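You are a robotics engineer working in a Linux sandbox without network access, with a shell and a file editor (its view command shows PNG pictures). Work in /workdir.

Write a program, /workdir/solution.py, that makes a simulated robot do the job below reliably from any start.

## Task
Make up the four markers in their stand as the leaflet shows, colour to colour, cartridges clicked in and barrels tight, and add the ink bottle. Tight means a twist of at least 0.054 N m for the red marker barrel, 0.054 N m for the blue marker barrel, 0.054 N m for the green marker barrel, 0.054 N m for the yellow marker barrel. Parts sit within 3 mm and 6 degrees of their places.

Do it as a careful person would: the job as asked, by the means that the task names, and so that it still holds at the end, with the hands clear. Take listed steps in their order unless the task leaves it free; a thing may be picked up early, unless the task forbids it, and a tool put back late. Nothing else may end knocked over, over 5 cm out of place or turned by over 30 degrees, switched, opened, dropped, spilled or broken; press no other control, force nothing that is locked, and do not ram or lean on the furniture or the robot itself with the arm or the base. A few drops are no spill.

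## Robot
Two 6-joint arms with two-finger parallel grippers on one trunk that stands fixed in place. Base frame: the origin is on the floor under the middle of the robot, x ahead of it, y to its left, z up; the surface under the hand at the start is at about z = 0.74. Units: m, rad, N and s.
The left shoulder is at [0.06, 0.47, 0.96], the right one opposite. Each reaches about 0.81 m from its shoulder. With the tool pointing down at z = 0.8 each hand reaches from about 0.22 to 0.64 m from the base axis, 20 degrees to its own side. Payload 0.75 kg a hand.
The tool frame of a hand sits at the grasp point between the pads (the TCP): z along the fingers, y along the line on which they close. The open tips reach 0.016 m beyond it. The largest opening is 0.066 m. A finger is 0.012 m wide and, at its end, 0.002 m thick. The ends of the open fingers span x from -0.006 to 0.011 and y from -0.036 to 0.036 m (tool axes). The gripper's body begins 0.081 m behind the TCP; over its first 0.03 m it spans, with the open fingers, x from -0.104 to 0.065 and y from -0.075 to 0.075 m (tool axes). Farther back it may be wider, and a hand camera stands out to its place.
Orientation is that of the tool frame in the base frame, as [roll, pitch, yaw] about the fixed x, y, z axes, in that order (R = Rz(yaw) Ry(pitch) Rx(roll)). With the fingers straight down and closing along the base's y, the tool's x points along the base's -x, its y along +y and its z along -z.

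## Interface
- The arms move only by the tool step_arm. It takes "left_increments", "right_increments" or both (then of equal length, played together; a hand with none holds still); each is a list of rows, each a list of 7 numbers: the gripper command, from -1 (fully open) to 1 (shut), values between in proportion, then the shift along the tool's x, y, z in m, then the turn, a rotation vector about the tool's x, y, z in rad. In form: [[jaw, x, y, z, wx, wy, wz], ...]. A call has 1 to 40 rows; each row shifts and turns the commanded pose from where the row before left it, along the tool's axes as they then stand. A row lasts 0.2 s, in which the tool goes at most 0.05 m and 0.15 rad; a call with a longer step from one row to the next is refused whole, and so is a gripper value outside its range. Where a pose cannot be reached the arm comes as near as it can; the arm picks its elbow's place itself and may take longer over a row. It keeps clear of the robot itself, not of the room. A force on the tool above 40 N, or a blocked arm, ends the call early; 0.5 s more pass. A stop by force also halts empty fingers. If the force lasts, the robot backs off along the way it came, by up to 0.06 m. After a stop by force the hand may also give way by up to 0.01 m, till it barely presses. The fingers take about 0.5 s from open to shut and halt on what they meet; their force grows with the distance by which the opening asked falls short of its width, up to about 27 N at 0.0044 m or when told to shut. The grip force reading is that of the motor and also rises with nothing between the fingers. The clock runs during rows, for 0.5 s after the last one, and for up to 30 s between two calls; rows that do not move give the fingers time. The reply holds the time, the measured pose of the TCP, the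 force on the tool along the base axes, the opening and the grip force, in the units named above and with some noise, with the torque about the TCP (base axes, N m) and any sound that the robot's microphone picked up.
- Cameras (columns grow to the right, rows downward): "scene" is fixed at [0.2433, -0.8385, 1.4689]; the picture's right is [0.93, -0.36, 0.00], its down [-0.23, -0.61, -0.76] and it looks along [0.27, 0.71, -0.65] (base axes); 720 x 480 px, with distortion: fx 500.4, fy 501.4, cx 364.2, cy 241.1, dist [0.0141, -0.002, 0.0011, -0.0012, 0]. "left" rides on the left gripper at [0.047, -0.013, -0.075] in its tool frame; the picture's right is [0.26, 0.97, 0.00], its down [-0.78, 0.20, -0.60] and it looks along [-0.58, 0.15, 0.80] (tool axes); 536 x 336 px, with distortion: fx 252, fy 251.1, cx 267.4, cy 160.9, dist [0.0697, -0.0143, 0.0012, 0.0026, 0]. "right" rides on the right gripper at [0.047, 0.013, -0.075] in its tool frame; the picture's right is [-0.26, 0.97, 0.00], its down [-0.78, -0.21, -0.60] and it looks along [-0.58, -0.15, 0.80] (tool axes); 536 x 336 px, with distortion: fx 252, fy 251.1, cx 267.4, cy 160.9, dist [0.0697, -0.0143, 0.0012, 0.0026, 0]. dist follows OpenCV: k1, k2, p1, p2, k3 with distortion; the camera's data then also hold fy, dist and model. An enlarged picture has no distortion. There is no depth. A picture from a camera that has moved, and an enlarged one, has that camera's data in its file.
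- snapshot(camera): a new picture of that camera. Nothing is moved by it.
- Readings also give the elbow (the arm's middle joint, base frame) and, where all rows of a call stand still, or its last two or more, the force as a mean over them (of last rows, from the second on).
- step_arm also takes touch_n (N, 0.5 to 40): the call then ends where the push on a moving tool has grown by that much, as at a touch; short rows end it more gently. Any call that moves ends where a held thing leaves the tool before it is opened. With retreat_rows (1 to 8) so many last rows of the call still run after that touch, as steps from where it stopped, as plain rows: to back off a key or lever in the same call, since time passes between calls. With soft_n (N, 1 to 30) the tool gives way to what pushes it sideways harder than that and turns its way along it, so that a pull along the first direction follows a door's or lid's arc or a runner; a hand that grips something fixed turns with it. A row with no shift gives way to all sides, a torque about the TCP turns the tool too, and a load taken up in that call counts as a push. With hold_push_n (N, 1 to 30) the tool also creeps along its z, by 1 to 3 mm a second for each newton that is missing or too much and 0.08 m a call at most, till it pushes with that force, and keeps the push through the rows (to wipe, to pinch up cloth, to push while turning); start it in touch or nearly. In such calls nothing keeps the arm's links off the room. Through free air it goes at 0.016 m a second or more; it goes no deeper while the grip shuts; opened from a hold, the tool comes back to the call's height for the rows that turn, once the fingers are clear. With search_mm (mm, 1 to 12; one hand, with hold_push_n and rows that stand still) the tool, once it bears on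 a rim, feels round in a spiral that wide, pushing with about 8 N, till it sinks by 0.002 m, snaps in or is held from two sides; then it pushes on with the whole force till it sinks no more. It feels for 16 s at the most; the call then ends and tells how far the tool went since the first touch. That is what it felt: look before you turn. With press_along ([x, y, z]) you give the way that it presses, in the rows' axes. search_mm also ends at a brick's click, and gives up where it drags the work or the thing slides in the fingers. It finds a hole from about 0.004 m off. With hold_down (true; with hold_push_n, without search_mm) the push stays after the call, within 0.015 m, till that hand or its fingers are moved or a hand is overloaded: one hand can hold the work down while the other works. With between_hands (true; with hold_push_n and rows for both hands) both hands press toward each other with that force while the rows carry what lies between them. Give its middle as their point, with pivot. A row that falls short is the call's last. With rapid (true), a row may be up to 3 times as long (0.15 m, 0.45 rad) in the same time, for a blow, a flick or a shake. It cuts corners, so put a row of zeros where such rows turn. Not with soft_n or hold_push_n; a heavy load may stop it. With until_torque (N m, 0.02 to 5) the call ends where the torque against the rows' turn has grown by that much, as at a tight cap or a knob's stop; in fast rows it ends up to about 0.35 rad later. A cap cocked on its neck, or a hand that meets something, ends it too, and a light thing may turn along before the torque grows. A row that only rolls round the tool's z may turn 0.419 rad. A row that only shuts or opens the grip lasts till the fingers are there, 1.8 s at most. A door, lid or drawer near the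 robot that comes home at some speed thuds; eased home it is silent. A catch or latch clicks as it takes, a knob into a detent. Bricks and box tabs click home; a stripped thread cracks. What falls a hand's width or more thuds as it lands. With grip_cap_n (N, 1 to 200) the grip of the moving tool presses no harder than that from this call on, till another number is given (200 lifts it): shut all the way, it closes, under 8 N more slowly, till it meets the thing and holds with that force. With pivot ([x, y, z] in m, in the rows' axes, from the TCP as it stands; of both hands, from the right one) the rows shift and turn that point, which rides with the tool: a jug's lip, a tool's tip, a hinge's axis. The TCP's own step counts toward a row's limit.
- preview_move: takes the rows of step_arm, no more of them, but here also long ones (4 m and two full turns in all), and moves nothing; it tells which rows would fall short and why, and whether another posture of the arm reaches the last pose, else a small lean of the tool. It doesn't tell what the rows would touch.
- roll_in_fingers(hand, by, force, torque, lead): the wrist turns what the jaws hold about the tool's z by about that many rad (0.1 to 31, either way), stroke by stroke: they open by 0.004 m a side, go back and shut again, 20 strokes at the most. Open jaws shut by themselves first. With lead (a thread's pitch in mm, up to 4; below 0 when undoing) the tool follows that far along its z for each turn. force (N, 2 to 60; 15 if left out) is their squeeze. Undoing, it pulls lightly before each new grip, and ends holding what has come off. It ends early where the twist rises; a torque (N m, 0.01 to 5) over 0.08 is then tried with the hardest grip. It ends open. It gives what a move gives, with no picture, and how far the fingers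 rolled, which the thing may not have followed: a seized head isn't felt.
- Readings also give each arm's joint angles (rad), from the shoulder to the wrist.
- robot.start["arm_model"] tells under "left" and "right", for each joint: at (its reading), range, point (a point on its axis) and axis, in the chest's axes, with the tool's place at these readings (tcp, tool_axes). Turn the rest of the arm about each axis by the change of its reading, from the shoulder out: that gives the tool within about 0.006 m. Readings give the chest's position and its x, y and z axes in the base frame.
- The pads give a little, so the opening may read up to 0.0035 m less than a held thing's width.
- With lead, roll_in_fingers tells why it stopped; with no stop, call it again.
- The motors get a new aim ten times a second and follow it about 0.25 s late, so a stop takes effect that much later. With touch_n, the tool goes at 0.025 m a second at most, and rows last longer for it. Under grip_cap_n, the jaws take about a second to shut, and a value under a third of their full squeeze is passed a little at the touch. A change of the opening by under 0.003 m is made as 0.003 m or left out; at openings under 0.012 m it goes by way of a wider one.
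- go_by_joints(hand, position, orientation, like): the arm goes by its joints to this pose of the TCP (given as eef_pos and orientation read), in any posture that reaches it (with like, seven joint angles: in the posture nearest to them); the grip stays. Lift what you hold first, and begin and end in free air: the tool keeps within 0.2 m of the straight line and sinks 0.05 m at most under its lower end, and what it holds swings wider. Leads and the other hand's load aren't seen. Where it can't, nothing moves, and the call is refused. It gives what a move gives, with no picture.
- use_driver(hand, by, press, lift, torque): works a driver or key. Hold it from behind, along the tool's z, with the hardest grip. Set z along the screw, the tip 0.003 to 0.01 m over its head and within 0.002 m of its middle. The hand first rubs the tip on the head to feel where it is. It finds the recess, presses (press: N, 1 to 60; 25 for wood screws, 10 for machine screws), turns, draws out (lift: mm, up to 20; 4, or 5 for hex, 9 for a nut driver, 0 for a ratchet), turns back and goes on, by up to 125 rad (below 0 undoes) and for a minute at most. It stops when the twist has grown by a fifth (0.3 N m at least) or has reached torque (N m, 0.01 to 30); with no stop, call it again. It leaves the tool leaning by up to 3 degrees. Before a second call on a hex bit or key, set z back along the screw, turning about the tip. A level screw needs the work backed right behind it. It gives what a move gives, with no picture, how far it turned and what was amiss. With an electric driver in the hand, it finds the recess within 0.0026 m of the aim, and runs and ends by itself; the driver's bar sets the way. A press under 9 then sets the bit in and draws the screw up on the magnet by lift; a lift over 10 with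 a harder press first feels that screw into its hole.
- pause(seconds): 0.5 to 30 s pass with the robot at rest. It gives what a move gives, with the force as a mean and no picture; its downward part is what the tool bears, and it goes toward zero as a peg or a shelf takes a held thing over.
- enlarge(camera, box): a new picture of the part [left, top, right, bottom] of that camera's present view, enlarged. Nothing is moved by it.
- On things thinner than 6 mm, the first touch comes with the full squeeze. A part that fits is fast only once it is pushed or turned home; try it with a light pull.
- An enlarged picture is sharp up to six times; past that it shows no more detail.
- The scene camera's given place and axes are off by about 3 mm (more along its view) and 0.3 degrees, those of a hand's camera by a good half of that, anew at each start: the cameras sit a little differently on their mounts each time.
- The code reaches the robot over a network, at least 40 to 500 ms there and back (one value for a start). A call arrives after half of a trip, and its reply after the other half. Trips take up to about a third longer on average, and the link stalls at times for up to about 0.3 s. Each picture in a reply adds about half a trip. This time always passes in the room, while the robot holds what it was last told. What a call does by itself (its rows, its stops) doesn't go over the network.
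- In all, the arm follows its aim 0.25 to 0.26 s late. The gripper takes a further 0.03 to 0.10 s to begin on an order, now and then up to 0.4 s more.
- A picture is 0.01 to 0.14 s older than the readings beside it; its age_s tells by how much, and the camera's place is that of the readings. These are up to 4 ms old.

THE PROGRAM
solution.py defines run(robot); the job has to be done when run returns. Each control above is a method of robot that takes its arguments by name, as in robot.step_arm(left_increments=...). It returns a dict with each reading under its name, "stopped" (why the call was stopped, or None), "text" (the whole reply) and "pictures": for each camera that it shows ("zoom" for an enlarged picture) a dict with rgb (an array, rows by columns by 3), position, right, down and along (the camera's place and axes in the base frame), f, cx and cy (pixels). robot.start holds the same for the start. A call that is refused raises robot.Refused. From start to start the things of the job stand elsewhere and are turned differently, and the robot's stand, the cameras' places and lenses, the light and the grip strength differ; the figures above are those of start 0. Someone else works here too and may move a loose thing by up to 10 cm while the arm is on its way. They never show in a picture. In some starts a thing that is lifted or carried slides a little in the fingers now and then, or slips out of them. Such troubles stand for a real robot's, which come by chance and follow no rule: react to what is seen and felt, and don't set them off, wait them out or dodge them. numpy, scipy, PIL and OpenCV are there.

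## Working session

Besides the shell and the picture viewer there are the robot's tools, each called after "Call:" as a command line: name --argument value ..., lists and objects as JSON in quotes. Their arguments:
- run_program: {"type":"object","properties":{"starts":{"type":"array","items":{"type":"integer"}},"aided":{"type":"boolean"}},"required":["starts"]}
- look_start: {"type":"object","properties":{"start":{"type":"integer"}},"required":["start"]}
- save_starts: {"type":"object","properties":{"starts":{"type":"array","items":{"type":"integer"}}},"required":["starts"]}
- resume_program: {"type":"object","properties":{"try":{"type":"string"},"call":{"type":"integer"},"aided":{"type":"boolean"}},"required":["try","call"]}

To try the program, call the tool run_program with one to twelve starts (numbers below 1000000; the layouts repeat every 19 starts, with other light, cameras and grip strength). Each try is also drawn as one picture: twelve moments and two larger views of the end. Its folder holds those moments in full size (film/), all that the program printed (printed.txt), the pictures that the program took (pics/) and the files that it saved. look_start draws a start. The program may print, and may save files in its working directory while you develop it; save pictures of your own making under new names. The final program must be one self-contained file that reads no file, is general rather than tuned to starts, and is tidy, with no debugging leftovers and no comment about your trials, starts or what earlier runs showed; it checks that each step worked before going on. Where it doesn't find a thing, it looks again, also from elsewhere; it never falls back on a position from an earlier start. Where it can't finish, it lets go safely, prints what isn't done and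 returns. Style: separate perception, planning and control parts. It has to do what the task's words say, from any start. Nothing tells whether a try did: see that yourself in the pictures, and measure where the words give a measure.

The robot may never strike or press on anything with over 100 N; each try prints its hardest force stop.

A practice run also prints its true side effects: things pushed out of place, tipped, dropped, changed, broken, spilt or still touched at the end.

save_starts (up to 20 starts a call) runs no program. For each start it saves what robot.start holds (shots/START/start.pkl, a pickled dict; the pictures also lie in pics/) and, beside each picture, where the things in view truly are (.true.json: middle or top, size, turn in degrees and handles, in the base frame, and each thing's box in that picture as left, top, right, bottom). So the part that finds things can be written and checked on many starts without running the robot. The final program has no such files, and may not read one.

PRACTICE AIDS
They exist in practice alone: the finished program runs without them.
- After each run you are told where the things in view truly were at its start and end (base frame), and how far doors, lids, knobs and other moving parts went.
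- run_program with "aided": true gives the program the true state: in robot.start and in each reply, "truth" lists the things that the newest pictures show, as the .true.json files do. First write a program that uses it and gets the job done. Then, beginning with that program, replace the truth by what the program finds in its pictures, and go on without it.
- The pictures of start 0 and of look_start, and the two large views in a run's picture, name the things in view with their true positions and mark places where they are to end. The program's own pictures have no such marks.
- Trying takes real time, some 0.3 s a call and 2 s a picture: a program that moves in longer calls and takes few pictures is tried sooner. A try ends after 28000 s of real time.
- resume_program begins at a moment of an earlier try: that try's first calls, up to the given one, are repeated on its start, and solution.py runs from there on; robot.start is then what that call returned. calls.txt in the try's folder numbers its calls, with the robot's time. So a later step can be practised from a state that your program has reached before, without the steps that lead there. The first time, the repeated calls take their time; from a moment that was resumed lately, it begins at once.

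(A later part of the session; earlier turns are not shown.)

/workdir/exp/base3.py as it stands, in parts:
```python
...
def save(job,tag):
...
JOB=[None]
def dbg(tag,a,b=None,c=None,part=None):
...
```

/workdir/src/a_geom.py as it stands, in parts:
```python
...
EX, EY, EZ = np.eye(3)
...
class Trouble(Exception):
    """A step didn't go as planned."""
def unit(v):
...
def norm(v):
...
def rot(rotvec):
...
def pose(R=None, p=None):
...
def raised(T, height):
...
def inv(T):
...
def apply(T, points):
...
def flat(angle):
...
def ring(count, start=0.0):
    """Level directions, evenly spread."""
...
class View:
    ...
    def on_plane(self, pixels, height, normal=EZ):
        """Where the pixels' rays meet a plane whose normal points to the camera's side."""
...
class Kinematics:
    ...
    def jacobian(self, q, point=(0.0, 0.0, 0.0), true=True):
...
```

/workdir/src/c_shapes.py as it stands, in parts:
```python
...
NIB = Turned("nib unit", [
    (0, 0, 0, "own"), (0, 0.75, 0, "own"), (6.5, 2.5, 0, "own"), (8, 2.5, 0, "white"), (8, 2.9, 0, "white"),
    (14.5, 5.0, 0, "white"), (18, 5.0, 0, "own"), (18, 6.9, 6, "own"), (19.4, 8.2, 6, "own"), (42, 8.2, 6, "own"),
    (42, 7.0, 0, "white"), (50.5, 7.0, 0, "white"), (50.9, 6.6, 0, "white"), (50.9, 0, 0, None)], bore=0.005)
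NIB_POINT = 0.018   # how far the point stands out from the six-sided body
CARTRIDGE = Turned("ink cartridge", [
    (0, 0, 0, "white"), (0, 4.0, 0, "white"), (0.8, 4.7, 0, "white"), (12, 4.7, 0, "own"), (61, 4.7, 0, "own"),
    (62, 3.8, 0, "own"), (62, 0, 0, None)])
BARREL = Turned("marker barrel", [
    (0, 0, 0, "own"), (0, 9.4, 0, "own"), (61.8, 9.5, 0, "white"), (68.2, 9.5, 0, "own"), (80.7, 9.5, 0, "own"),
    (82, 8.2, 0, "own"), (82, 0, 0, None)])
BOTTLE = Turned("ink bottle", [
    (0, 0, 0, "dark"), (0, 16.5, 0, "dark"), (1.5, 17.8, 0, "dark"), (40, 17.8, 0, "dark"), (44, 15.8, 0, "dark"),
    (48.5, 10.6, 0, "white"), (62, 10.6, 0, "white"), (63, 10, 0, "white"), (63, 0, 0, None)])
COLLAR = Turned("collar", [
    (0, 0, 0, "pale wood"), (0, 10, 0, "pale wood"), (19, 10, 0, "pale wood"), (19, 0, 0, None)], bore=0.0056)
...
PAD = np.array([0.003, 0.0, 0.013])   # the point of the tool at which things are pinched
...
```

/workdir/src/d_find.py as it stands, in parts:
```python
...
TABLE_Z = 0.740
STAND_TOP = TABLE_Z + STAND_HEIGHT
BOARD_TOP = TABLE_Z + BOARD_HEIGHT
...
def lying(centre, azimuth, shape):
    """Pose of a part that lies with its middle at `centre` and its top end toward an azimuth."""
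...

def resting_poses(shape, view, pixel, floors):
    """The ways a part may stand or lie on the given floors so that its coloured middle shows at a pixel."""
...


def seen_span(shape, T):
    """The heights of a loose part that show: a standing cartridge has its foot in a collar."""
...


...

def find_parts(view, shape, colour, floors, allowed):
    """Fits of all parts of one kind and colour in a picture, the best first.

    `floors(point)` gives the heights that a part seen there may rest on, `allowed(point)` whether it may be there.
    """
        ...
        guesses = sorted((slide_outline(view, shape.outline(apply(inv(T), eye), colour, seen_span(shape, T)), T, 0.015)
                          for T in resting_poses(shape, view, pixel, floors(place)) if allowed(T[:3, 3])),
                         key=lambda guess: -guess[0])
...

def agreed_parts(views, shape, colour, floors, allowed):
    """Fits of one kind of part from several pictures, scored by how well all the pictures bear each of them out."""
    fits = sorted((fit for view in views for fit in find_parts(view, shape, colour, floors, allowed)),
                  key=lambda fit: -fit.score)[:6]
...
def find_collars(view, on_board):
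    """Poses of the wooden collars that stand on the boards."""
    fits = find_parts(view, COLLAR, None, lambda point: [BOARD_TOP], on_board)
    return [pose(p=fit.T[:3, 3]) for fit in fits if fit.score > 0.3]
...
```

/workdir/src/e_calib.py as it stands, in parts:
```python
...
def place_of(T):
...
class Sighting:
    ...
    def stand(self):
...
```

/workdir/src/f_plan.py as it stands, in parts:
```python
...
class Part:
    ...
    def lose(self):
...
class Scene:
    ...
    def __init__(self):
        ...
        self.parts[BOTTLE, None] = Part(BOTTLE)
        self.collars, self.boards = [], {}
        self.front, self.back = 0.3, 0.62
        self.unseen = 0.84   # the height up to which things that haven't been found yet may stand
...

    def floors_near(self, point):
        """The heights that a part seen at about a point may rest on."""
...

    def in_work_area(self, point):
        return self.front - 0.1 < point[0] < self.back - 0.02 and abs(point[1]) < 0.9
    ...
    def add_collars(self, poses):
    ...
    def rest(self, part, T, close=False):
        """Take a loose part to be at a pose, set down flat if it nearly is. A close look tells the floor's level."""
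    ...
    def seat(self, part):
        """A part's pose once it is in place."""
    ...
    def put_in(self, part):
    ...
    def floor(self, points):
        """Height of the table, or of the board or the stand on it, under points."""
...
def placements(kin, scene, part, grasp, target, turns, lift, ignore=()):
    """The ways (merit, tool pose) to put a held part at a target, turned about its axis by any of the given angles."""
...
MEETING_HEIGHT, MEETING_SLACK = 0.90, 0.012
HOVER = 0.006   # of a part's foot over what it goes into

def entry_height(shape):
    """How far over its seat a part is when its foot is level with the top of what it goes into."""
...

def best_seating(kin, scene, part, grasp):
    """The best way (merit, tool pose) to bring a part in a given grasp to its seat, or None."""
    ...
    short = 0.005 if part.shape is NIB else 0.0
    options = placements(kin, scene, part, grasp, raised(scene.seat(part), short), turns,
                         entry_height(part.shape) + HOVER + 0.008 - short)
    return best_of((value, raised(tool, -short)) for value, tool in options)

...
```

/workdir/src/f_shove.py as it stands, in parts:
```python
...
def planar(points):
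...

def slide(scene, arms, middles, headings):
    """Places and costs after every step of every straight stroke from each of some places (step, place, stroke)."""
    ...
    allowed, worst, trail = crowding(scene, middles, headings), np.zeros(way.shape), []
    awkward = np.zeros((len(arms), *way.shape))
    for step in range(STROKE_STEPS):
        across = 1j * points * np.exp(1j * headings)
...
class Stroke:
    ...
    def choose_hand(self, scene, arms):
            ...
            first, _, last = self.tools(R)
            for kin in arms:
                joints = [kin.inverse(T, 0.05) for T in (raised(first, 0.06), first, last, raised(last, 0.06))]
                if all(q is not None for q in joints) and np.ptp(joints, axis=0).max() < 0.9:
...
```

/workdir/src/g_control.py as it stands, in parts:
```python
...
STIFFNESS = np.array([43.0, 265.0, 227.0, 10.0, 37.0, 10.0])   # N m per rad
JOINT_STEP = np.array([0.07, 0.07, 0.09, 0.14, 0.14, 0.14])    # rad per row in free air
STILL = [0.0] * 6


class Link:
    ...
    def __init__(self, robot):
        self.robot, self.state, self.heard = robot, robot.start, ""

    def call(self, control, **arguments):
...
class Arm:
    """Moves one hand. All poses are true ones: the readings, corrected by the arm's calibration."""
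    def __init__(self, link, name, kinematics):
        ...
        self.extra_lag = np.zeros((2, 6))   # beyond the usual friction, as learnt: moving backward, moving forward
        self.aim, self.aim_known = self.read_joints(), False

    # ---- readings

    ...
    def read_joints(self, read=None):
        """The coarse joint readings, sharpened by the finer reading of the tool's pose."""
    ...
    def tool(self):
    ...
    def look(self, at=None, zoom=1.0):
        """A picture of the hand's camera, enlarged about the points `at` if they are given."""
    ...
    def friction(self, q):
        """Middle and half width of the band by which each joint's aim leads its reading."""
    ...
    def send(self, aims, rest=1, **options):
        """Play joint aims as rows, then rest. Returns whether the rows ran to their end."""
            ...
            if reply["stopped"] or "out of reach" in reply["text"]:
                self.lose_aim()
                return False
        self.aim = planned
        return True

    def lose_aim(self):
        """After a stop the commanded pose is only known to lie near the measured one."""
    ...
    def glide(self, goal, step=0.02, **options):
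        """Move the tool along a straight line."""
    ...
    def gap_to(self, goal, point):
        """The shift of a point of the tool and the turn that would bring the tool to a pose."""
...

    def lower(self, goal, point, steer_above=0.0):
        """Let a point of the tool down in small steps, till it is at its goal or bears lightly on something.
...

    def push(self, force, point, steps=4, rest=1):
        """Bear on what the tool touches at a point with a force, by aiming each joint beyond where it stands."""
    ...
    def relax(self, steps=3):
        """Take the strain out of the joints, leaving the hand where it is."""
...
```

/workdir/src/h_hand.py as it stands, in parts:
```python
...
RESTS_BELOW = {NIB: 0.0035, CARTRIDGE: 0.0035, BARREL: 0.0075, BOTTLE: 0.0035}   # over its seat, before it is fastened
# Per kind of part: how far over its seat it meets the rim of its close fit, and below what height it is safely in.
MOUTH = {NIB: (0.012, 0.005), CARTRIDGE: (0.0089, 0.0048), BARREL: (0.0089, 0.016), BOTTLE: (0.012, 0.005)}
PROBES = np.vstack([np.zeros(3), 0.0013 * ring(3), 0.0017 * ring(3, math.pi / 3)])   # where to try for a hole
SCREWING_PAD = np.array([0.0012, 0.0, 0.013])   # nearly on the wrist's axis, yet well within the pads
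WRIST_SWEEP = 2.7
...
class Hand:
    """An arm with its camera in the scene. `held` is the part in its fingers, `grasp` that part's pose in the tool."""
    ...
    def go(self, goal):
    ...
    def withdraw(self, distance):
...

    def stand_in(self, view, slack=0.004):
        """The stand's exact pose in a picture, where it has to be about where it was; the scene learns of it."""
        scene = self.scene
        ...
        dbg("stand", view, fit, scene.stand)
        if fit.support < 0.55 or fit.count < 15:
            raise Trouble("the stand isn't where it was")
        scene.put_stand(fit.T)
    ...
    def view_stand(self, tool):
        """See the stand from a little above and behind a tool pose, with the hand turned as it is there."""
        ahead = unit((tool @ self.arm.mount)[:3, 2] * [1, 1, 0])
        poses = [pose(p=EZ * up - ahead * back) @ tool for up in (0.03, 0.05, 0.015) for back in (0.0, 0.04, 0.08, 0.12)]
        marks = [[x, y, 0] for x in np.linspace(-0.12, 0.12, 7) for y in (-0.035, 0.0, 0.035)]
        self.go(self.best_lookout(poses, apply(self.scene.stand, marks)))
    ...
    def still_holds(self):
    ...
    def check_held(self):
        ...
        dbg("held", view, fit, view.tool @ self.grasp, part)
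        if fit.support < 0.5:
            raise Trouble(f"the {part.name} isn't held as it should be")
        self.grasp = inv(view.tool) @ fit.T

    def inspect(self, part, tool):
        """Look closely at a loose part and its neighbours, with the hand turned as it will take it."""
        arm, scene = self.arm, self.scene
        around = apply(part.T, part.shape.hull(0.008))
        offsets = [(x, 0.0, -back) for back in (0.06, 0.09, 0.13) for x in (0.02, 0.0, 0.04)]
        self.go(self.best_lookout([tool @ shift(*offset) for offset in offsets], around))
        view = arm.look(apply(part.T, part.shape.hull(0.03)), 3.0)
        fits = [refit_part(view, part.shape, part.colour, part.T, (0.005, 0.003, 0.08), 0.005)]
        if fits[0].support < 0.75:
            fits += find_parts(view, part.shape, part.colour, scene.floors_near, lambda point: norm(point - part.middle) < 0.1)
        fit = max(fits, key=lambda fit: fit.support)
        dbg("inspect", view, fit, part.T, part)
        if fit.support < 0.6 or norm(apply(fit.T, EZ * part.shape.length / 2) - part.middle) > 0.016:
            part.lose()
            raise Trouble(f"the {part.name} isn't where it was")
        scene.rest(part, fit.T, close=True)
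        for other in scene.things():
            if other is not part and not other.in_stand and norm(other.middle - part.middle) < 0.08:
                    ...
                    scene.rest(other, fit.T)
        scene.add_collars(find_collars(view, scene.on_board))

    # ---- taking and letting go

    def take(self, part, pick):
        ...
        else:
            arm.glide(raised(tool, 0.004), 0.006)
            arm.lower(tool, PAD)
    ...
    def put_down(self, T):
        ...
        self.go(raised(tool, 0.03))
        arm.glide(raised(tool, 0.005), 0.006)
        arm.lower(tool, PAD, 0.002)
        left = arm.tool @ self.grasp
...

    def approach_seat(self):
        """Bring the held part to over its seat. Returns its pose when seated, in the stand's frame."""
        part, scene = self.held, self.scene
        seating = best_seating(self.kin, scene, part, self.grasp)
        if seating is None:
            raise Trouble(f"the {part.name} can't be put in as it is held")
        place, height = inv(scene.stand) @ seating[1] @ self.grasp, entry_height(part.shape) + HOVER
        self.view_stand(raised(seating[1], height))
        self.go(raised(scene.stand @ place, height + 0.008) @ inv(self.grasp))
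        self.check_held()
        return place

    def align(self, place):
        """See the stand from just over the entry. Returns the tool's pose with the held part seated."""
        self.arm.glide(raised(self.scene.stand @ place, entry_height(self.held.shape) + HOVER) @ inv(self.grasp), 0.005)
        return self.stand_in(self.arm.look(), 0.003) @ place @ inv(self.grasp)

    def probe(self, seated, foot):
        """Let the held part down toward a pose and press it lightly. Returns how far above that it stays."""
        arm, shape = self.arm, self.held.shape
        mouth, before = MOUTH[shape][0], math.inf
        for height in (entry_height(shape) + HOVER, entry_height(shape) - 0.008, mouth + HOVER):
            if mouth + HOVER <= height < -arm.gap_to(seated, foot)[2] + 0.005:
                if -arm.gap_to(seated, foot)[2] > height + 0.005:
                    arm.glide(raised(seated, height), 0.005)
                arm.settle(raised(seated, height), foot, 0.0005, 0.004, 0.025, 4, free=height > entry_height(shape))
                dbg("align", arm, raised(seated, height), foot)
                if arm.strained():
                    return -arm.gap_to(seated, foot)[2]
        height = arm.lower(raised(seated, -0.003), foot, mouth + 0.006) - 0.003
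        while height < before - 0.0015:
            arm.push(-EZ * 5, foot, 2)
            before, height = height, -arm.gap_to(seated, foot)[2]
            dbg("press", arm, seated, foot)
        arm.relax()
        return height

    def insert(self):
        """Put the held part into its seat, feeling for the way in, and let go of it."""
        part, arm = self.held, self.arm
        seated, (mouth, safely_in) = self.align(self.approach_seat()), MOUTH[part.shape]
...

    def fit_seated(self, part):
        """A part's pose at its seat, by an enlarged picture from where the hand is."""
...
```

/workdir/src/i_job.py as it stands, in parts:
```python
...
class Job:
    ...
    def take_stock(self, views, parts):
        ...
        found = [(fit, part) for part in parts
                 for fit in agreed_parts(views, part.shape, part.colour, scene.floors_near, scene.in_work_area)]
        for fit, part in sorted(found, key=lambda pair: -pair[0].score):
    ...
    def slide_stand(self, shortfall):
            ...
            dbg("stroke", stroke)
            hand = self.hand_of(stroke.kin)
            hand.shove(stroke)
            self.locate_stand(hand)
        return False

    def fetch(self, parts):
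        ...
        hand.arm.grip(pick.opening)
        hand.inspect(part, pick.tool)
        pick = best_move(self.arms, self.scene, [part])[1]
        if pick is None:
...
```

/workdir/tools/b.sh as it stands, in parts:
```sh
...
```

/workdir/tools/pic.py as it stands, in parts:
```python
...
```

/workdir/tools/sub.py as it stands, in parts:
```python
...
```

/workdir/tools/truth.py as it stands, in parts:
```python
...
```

```bash
cd /workdir; cp -r src src_040; cat > /tmp/p1.py <<'E'
exec(open('/workdir/tools/sub.py').read())
G='src/g_control.py';H='src/h_hand.py';F='src/f_plan.py';S='src/f_shove.py';D='src/d_find.py';J='src/i_job.py'
sub(G,'''        self.robot, self.state, self.heard = robot, robot.start, ""
''','''        self.robot, self.state, self.heard, self.arms = robot, robot.start, "", []
''')
sub(G,'''        self.aim, self.aim_known = self.read_joints(), False

    # ---- readings''','''        self.lose_aim()
        link.arms.append(self)

    # ---- readings''')
sub(G,'''                self.lose_aim()
                return False
''','''                for arm in self.link.arms:
                    arm.lose_aim()
                return False
''')
cut(G,'    def lower(self','    def push(self','''    def lower(self, goal, point, steer_above=0.0, firmness=0.006):
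        """Let a point of the tool down in small steps, till it is at its goal or `firmness` short of its aim.

        Below a height over the goal it isn't steered any more, so that a hole can guide it. Returns its height.
        """
        owed, gap = 0.0, self.gap_to(goal, point)
        for _ in range(30):
            height = -gap[2]
            if height < 0.0008 or owed > firmness:
                break
            motion = gap * [0.6, 0.6, 0.0, 0.3, 0.3, 0.3] * (height > steer_above)
            motion[2] = -min(0.0012 if norm(motion[:2]) > 0.0007 and owed < 0.004 else 0.0025, height + 0.0005)
            J = self.kin.jacobian(self.joints, point) / STEERING[:, None]
            step = np.linalg.solve(J.T @ J + np.diag(READINESS ** -2), J.T @ (motion / STEERING))
            self.sense = np.where(np.abs(step) > 0.0005, np.sign(step), self.sense)
            self.send([self.aim + step])
            gap = self.gap_to(goal, point)
            owed = max(0.0, owed - motion[2] - height - gap[2])
            dbg("lower", self, goal, point)
        return -gap[2]

    def wiggle(self, point, radius):
        """Take the aim round in circles, so that a chamfer that a point of the tool bears on can draw it in."""
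        J = self.kin.jacobian(self.joints, point)[:3]
        yielding = J / STIFFNESS @ J.T
        forces = [np.append(np.linalg.solve(yielding[:2, :2], radius * way[:2]), 0.0) for way in ring(6)]
        self.send([self.aim + J.T @ force / STIFFNESS for force in forces * 2] + [self.aim])

''')
sub(G,'''STILL = [0.0] * 6
''','''STEERING = np.array([0.0002] * 3 + [0.006] * 3)   # how exactly small shifts (m) and turns (rad) are to be made,
READINESS = np.array([0.02, 0.008, 0.008, 0.03, 0.03, 0.03])   # and how readily each joint is moved for them
STILL = [0.0] * 6
''')
# --- hand
cut(H,'# Per kind of part: how far over its seat','SCREWING_PAD','''PROBES = np.vstack([np.zeros((2, 3)), 0.001 * ring(3), 0.0015 * ring(3, math.pi / 3)])   # where to try for a hole
''')
cut(H,'    def approach_seat(self):','    def fit_seated(','''    def approach_seat(self):
        """Bring the held part to over its seat. Returns its pose when seated, in the stand's frame."""
        part, scene = self.held, self.scene
        seating = best_seating(self.kin, scene, part, self.grasp)
        if seating is None:
            raise Trouble(f"the {part.name} can't be put in as it is held")
        place = inv(scene.stand) @ seating[1] @ self.grasp
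        self.view_stand(raised(seating[1], HOVER[part.shape]))
        self.go(raised(scene.stand @ place, HOVER[part.shape] + RUN_UP) @ inv(self.grasp))
        return place

    def align(self, place):
        """See the held part, start downward and see the stand. Returns the tool's pose with the part seated."""
        self.check_held()
        height = (self.arm.tool @ self.grasp)[2, 3] - (self.scene.stand @ place)[2, 3]
        self.arm.glide(raised(self.scene.stand @ place, height - RUN_UP) @ inv(self.grasp), 0.005)
        return self.stand_in(self.arm.look(), 0.003, if_shown=True) @ place @ inv(self.grasp)

    def probe(self, seated):
        """Steer the held part down toward a pose, past the rims that it has to clear. Returns whether it got past."""
        arm, shape = self.arm, self.held.shape
        foot = apply(self.grasp, EZ * (NIB_POINT if shape is NIB else 0.0))
        for rim in RIMS[shape]:
            if -arm.gap_to(seated, foot)[2] > rim + 0.02:
                arm.glide(raised(seated, rim + 0.013), 0.005)
            past = raised(seated, rim - SAFELY_IN[shape])
            if arm.lower(raised(past, -0.002), foot, SAFELY_IN[shape], 0.012) > 0.002:
                arm.wiggle(foot, 0.003)
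            gap = arm.gap_to(past, foot)
            dbg("probe", arm, seated, foot)
            if gap[2] < 0 or norm(gap[:2]) > 0.004:
                return False
        arm.lower(seated, foot, math.inf, 0.009)
        return True

    def insert(self):
        """Put the held part into its seat, feeling for the way in, and let go of it."""
        part, arm, place = self.held, self.arm, self.approach_seat()
        arm.link.heard = ""
        for aside in PROBES:
            seated = self.align(place)
            if self.probe(pose(p=aside) @ seated) and self.still_holds():
                break
            arm.glide(raised(seated, 0.018 - arm.gap_to(seated, PAD)[2]), 0.005)
        else:
            raise Trouble(f"the {part.name} didn't go in")
        part.clicked = "snap" in arm.link.heard
        arm.relax()
        self.let_go()
        self.scene.put_in(part)
        self.withdraw(0.05)

''')
sub(H,'''    def stand_in(self, view, slack=0.004):
''','''    def stand_in(self, view, slack=0.004, if_shown=False):
''')
sub(H,'''        if fit.support < 0.55 or fit.count < 15:
''','''        if if_shown and fit.tried < 40:
            return scene.stand
        if fit.support < 0.55 or fit.count < 15:
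''')
sub(H,'''        """See the stand from a little above and behind a tool pose, with the hand turned as it is there."""
        ahead = unit((tool @ self.arm.mount)[:3, 2] * [1, 1, 0])
        poses = [pose(p=EZ * up - ahead * back) @ tool for up in (0.03, 0.05, 0.015) for back in (0.0, 0.04, 0.08, 0.12)]
''','''        """See the stand from a little above and behind a tool pose, with the hand turned much as it is there."""
        ahead = unit((tool @ self.arm.mount)[:3, 2] * [1, 1, 0])
        poses = [pose(rot(np.cross(EZ, ahead) * dip) @ tool[:3, :3], tool[:3, 3] + EZ * up - ahead * back)
                 for dip in (0.0, 0.3, 0.6) for up in (0.03, 0.05, 0.015) for back in (0.0, 0.04, 0.08, 0.12)]
''')
sub(H,'''        if fit.support < 0.5:
            raise Trouble(f"the {part.name} isn't held as it should be")
        self.grasp = inv(view.tool) @ fit.T
''','''        grasp = inv(view.tool) @ fit.T
        if fit.support > 0.55:
            self.grasp = grasp
        elif fit.support < 0.25 or norm(grasp[:3, 3] - self.grasp[:3, 3]) > 0.003:
            raise Trouble(f"the {part.name} isn't held as it should be")
''')
sub(H,'''        """Look closely at a loose part and its neighbours, with the hand turned as it will take it."""
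''','''        """Look closely at a loose part and its neighbours, with the hand turned as it will take it.

        Returns whether the part is about as it was thought to be.
        """
''')
sub(H,'''        if fits[0].support < 0.75:
''','''        if fits[0].support < 0.85:
''')
sub(H,'''        if fit.support < 0.6 or norm(apply(fit.T, EZ * part.shape.length / 2) - part.middle) > 0.016:
            part.lose()
            raise Trouble(f"the {part.name} isn't where it was")
        scene.rest(part, fit.T, close=True)
''','''        if fit.support < 0.6:
            part.lose()
            raise Trouble(f"the {part.name} isn't where it was")
        as_thought = all(norm(apply(fit.T, end) - apply(part.T, end)) < 0.018 for end in (0 * EZ, part.shape.length * EZ))
        scene.rest(part, fit.T, close=as_thought)
''')
sub(H,'''        scene.add_collars(find_collars(view, scene.on_board))

''','''        scene.add_collars(find_collars(view, scene.on_board))
        return as_thought

''')
sub(H,'''        fit = max(fits, key=lambda fit: fit.support)
        dbg("inspect"''','''        fit = max(fits, key=lambda fit: fit.support * fit.count ** 0.25)
        dbg("inspect"''')
sub(H,"arm.glide(raised(tool, 0.004), 0.006)","arm.glide(raised(tool, 0.007), 0.006)")
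sub(H,'''        arm.glide(raised(tool, 0.005), 0.006)
        arm.lower(tool, PAD, 0.002)''','''        arm.glide(raised(tool, 0.008), 0.006)
        arm.lower(tool, PAD, 0.002, 0.009)''')
sub(H,"scene.floors_near, lambda","scene.floor, lambda")
sub(J,"scene.floors_near, scene.in_work_area","scene.floor, scene.in_work_area")
sub(J,'''        hand.inspect(part, pick.tool)
''','''        if not hand.inspect(part, pick.tool):
            part.setbacks += 0.5
            return
''')
# --- plan
cut(F,'    def floors_near(self','    def in_work_area','')
cut(F,'HOVER = 0.006','def best_seating','''# Heights of a part over its seat: where it meets the rims that it has to clear, and where it hovers before that.
RIMS = {NIB: (0.012,), CARTRIDGE: (0.0089,), BARREL: (0.062, 0.0089), BOTTLE: (0.012,)}
HOVER = {NIB: 0.036, CARTRIDGE: 0.022, BARREL: 0.070, BOTTLE: 0.025}
SAFELY_IN = {NIB: 0.004, CARTRIDGE: 0.0035, BARREL: 0.002, BOTTLE: 0.005}   # below a rim
RUN_UP = 0.006   # above the hovering height, for the joints to take up their play


''')
sub(F,'''    options = placements(kin, scene, part, grasp, raised(scene.seat(part), short), turns,
                         entry_height(part.shape) + HOVER + 0.008 - short)
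''','''    options = placements(kin, scene, part, grasp, raised(scene.seat(part), short), turns, HOVER[part.shape] + RUN_UP - short)
''')
# --- find
cut(D,'def resting_poses(','def seen_span','''def resting_poses(shape, view, pixel, floor):
    """The ways a part may stand or lie so that its coloured middle shows at a pixel."""
    middle = 0.6 * shape.length if shape in (NIB, CARTRIDGE) else 0.45 * shape.length
    for level in (TABLE_Z, BOARD_TOP, STAND_TOP):
        foot, centre = view.on_plane(pixel, level + middle) - EZ * middle, view.on_plane(pixel, level + shape.radius)
        if level in floor(foot + 0.015 * ring(4)) and shape is not NIB and (level == BOARD_TOP or shape in (BARREL, BOTTLE)):
            yield pose(p=foot)
        if level in floor(centre + 0.015 * ring(4)) and shape is not COLLAR:
            for azimuth in np.arange(24) * math.pi / 12:
                yield lying(centre - flat(azimuth) * (middle - shape.length / 2), azimuth, shape)


''')
sub(D,'''def find_parts(view, shape, colour, floors, allowed):''','''def find_parts(view, shape, colour, floor, allowed):''')
sub(D,'''`floors(point)` gives the heights that a part seen there may rest on, `allowed(point)` whether it may be there.''','''`floor(points)` gives the heights of what lies under points, `allowed(point)` whether a part may be there.''')
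sub(D,'resting_poses(shape, view, pixel, floors(place))','resting_poses(shape, view, pixel, floor)')
sub(D,'def agreed_parts(views, shape, colour, floors, allowed)','def agreed_parts(views, shape, colour, floor, allowed)')
sub(D,'find_parts(view, shape, colour, floors, allowed)),','find_parts(view, shape, colour, floor, allowed)),')
sub(D,'lambda point: [BOARD_TOP], on_board','lambda points: [BOARD_TOP], on_board')
# --- shove
sub(S,'''def slide(scene, arms, middles, headings):''','''def balks(scene, kin, ways):
    """Whether an arm has already failed to slide the stand in about such directions."""
    return sum((ways * np.conj(way)).real > 0.9 for other, way in scene.failed_strokes if other is kin) > 0


def slide(scene, arms, middles, headings):''')
sub(S,'''    awkward = np.zeros((len(arms), *way.shape))
''','''    awkward = np.array([np.zeros(way.shape) + 99 * balks(scene, kin, way) for kin in arms])
''')
sub(S,'''            for kin in arms:
                joints''','''            for kin in (kin for kin in arms if not balks(scene, kin, planar(self.way))):
                joints''')
sub(F,'''        self.collars, self.boards = [], {}
''','''        self.collars, self.boards, self.failed_strokes = [], {}, []
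''')
sub(J,'''            hand = self.hand_of(stroke.kin)
            hand.shove(stroke)
            self.locate_stand(hand)
''','''            hand, before = self.hand_of(stroke.kin), scene.stand
            hand.shove(stroke)
            self.locate_stand(hand)
            if norm(place_of(scene.stand) - place_of(before)) < 0.005:
                scene.failed_strokes.append((stroke.kin, planar(stroke.way)))
''')
E
python3 /tmp/p1.py; grep -n "entry_height\|MOUTH\|floors_near" src/*.py tools/*.py | cut -c1-120; cat src/e_calib.py | sed -n 1,30p | grep -A4 "def place_of\|def stand_pose"
```

```text
def stand_pose(place):
    return pose(rot(EZ * place[2]), [place[0], place[1], STAND_TOP])


def place_of(T):
    return np.array([T[0, 3], T[1, 3], heading(T[:3, 0])])


class Sighting:
```

```bash
cd /workdir; python3 - <<'E'
exec(open('/workdir/tools/dev.py').read())
for s in range(19):
    t=truth(s);t=list(t.values()) if isinstance(t,dict) else t
    print(s,[(k,[int(x['tilt']) for x in t if k in x['name']]) for k in ('nib','cart','barrel','bottle')])
E
```

```text
0 [('nib', [90, 90, 90, 90]), ('cart', [0, 0, 0, 0]), ('barrel', [0, 0, 0, 0]), ('bottle', [0])]
1 [('nib', [90, 78, 90, 90]), ('cart', [0, 0, 0, 0]), ('barrel', [0, 0, 0, 0]), ('bottle', [0])]
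2 [('nib', [90, 90, 90, 90]), ('cart', [0, 0, 0, 0]), ('barrel', [0, 0, 0, 0]), ('bottle', [0])]
3 [('nib', [90, 90, 90, 90]), ('cart', [0, 0, 0, 0]), ('barrel', [0, 0, 0, 0]), ('bottle', [0])]
4 [('nib', [90, 90, 90]), ('cart', [0, 0, 0, 0]), ('barrel', [0, 0, 0, 0]), ('bottle', [0])]
5 [('nib', [90, 90, 90, 90]), ('cart', [0, 0, 0, 0]), ('barrel', [0, 0, 0, 0]), ('bottle', [0])]
6 [('nib', [90, 90, 90, 90]), ('cart', [0, 0, 0, 0]), ('barrel', [0, 0, 0, 0]), ('bottle', [0])]
7 [('nib', [90, 90, 90, 90]), ('cart', [0, 0, 0, 0]), ('barrel', [0, 0, 0, 0]), ('bottle', [0])]
8 [('nib', [90, 90, 90, 90]), ('cart', [0, 0, 0, 0]), ('barrel', [0, 0, 0, 0]), ('bottle', [0])]
9 [('nib', [90, 90, 90, 90]), ('cart', [0, 0, 0, 0]), ('barrel', [0, 0, 0, 0]), ('bottle', [])]
10 [('nib', [90, 90, 90, 90]), ('cart', [0, 0, 0, 0]), ('barrel', [0, 0, 0, 0]), ('bottle', [0])]
11 [('nib', [90, 90, 90, 90]), ('cart', [0, 0, 0, 0]), ('barrel', [0, 0, 0, 0]), ('bottle', [0])]
12 [('nib', [90, 90, 90, 90]), ('cart', [0, 0, 0, 0]), ('barrel', [0, 0, 0, 0]), ('bottle', [0])]
13 [('nib', [90, 90, 90]), ('cart', [0, 0, 0]), ('barrel', [0, 0, 0, 0]), ('bottle', [0])]
14 [('nib', [90, 90, 90, 90]), ('cart', [0, 0, 0, 0]), ('barrel', [0, 0, 0, 0]), ('bottle', [0])]
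15 [('nib', [90, 90, 90, 90]), ('cart', [0, 0, 0, 0]), ('barrel', [0, 0, 0, 0]), ('bottle', [0])]
16 [('nib', [90, 90, 90, 90]), ('cart', [0, 0, 0, 0]), ('barrel', [0, 0, 0, 0]), ('bottle', [0])]
17 [('nib', [90, 90, 90, 90]), ('cart', [0, 0, 0, 0]), ('barrel', [0, 0, 0, 0]), ('bottle', [0])]
18 [('nib', [90, 90, 90, 90]), ('cart', [0, 0, 0, 0]), ('barrel', [0, 0, 0, 0]), ('bottle', [0])]
```

```bash
cd /workdir; python3 - <<'E'
exec(open('/workdir/tools/sub.py').read())
sub('src/d_find.py'," and shape is not NIB and (level"," and (level")
E
cat > exp/h2.py <<'E'
import random
RNG=random.Random(1);MODE=[1];REC=[];TRACE=[]
_wiggle,_insert,_dbg=Arm.wiggle,Hand.insert,dbg
def dbg(tag,a,b=None,c=None,part=None):
    if tag=='lower':
        TRACE.append((tag,a.tool,a.aim-a.joints-a.friction(a.joints)[0]))
    else: _dbg(tag,a,b,c,part)
def wiggle(a,point,radius):
    TRACE.append(('before',a.tool,a.aim-a.joints-a.friction(a.joints)[0]))
    m=MODE[0]
    if m==0: a.lower(raised(a.tool,-.008),point,1,0.009)
    elif m==1: _wiggle(a,point,.003)
    elif m==2: _wiggle(a,point,.006)
    elif m==3: a.push(-EZ*8,point,2)
    TRACE.append(('after',a.tool,a.aim-a.joints-a.friction(a.joints)[0]))
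Arm.wiggle=wiggle
def insert(s):
    part,arm=s.held,s.arm
    if not getattr(part,'tried',0):
        part.tried=1;place=s.approach_seat()
        for trial in range(8 if part.shape is not BOTTLE else 4):
            seated=s.align(place);MODE[0]=trial%4 if part.shape is not BOTTLE else 1+trial%2;TRACE.clear();an=RNG.random()*6.28
            aside=flat(an)*RNG.choice([0,0,.0007,.0012])
            ok=s.probe(pose(p=aside)@seated)
            foot=apply(s.grasp,EZ*(NIB_POINT if part.shape is NIB else 0.0))
            tr=[(t,apply(T,foot)-apply(seated,foot),l) for t,T,l in TRACE]
            REC.append(dict(name=part.name,kind=part.shape.kind,arm=arm.name,mode=MODE[0],aside=aside,ok=ok,trace=tr,grasp=s.grasp,seated=seated,stand=s.scene.stand,n=s.arm.link.n,end=-arm.gap_to(seated,foot)[:3],shoulder=arm.kin.shoulder))
            pickle.dump(REC,open('trials.pkl','wb'))
            h=-arm.gap_to(seated,PAD)[2];rim=RIMS[part.shape][-1]
            arm.relax();arm.glide(raised(seated,max(h,rim)+.018),.005)
        MODE[0]=1
    _insert(s)
Hand.insert=insert
def run(robot):
    job=JOB[0]=Job(robot)
    if any(job.attempt(job.prepare) for _ in range(3)):
        save(job,'survey')
        cols=['yellow',RNG.choice(['red','blue','green'])] if int(robot.start['left_eef_pos'][0]*1e4)%2 else ['green','red']
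        for p in job.scene.parts.values():
            if p.colour and (p.colour not in cols or (p.shape is BARREL and p.colour!=cols[0])): p.setbacks=99
        for shape in (NIB,CARTRIDGE,BARREL,BOTTLE): job.fit_all(shape)
    print('cpu',round(time.process_time()),[p.name for p in job.scene.parts.values() if p.done])
E
tools/b.sh exp/base3.py exp/h2.py; python3 tools/lint.py; python3 -c "import solution"
```

```text
undefined set()
unused ['true_pose', 'said', 'restore', 'persistent_id', 'persistent_load']
twice {'run', 'Link', 'dbg'}
```

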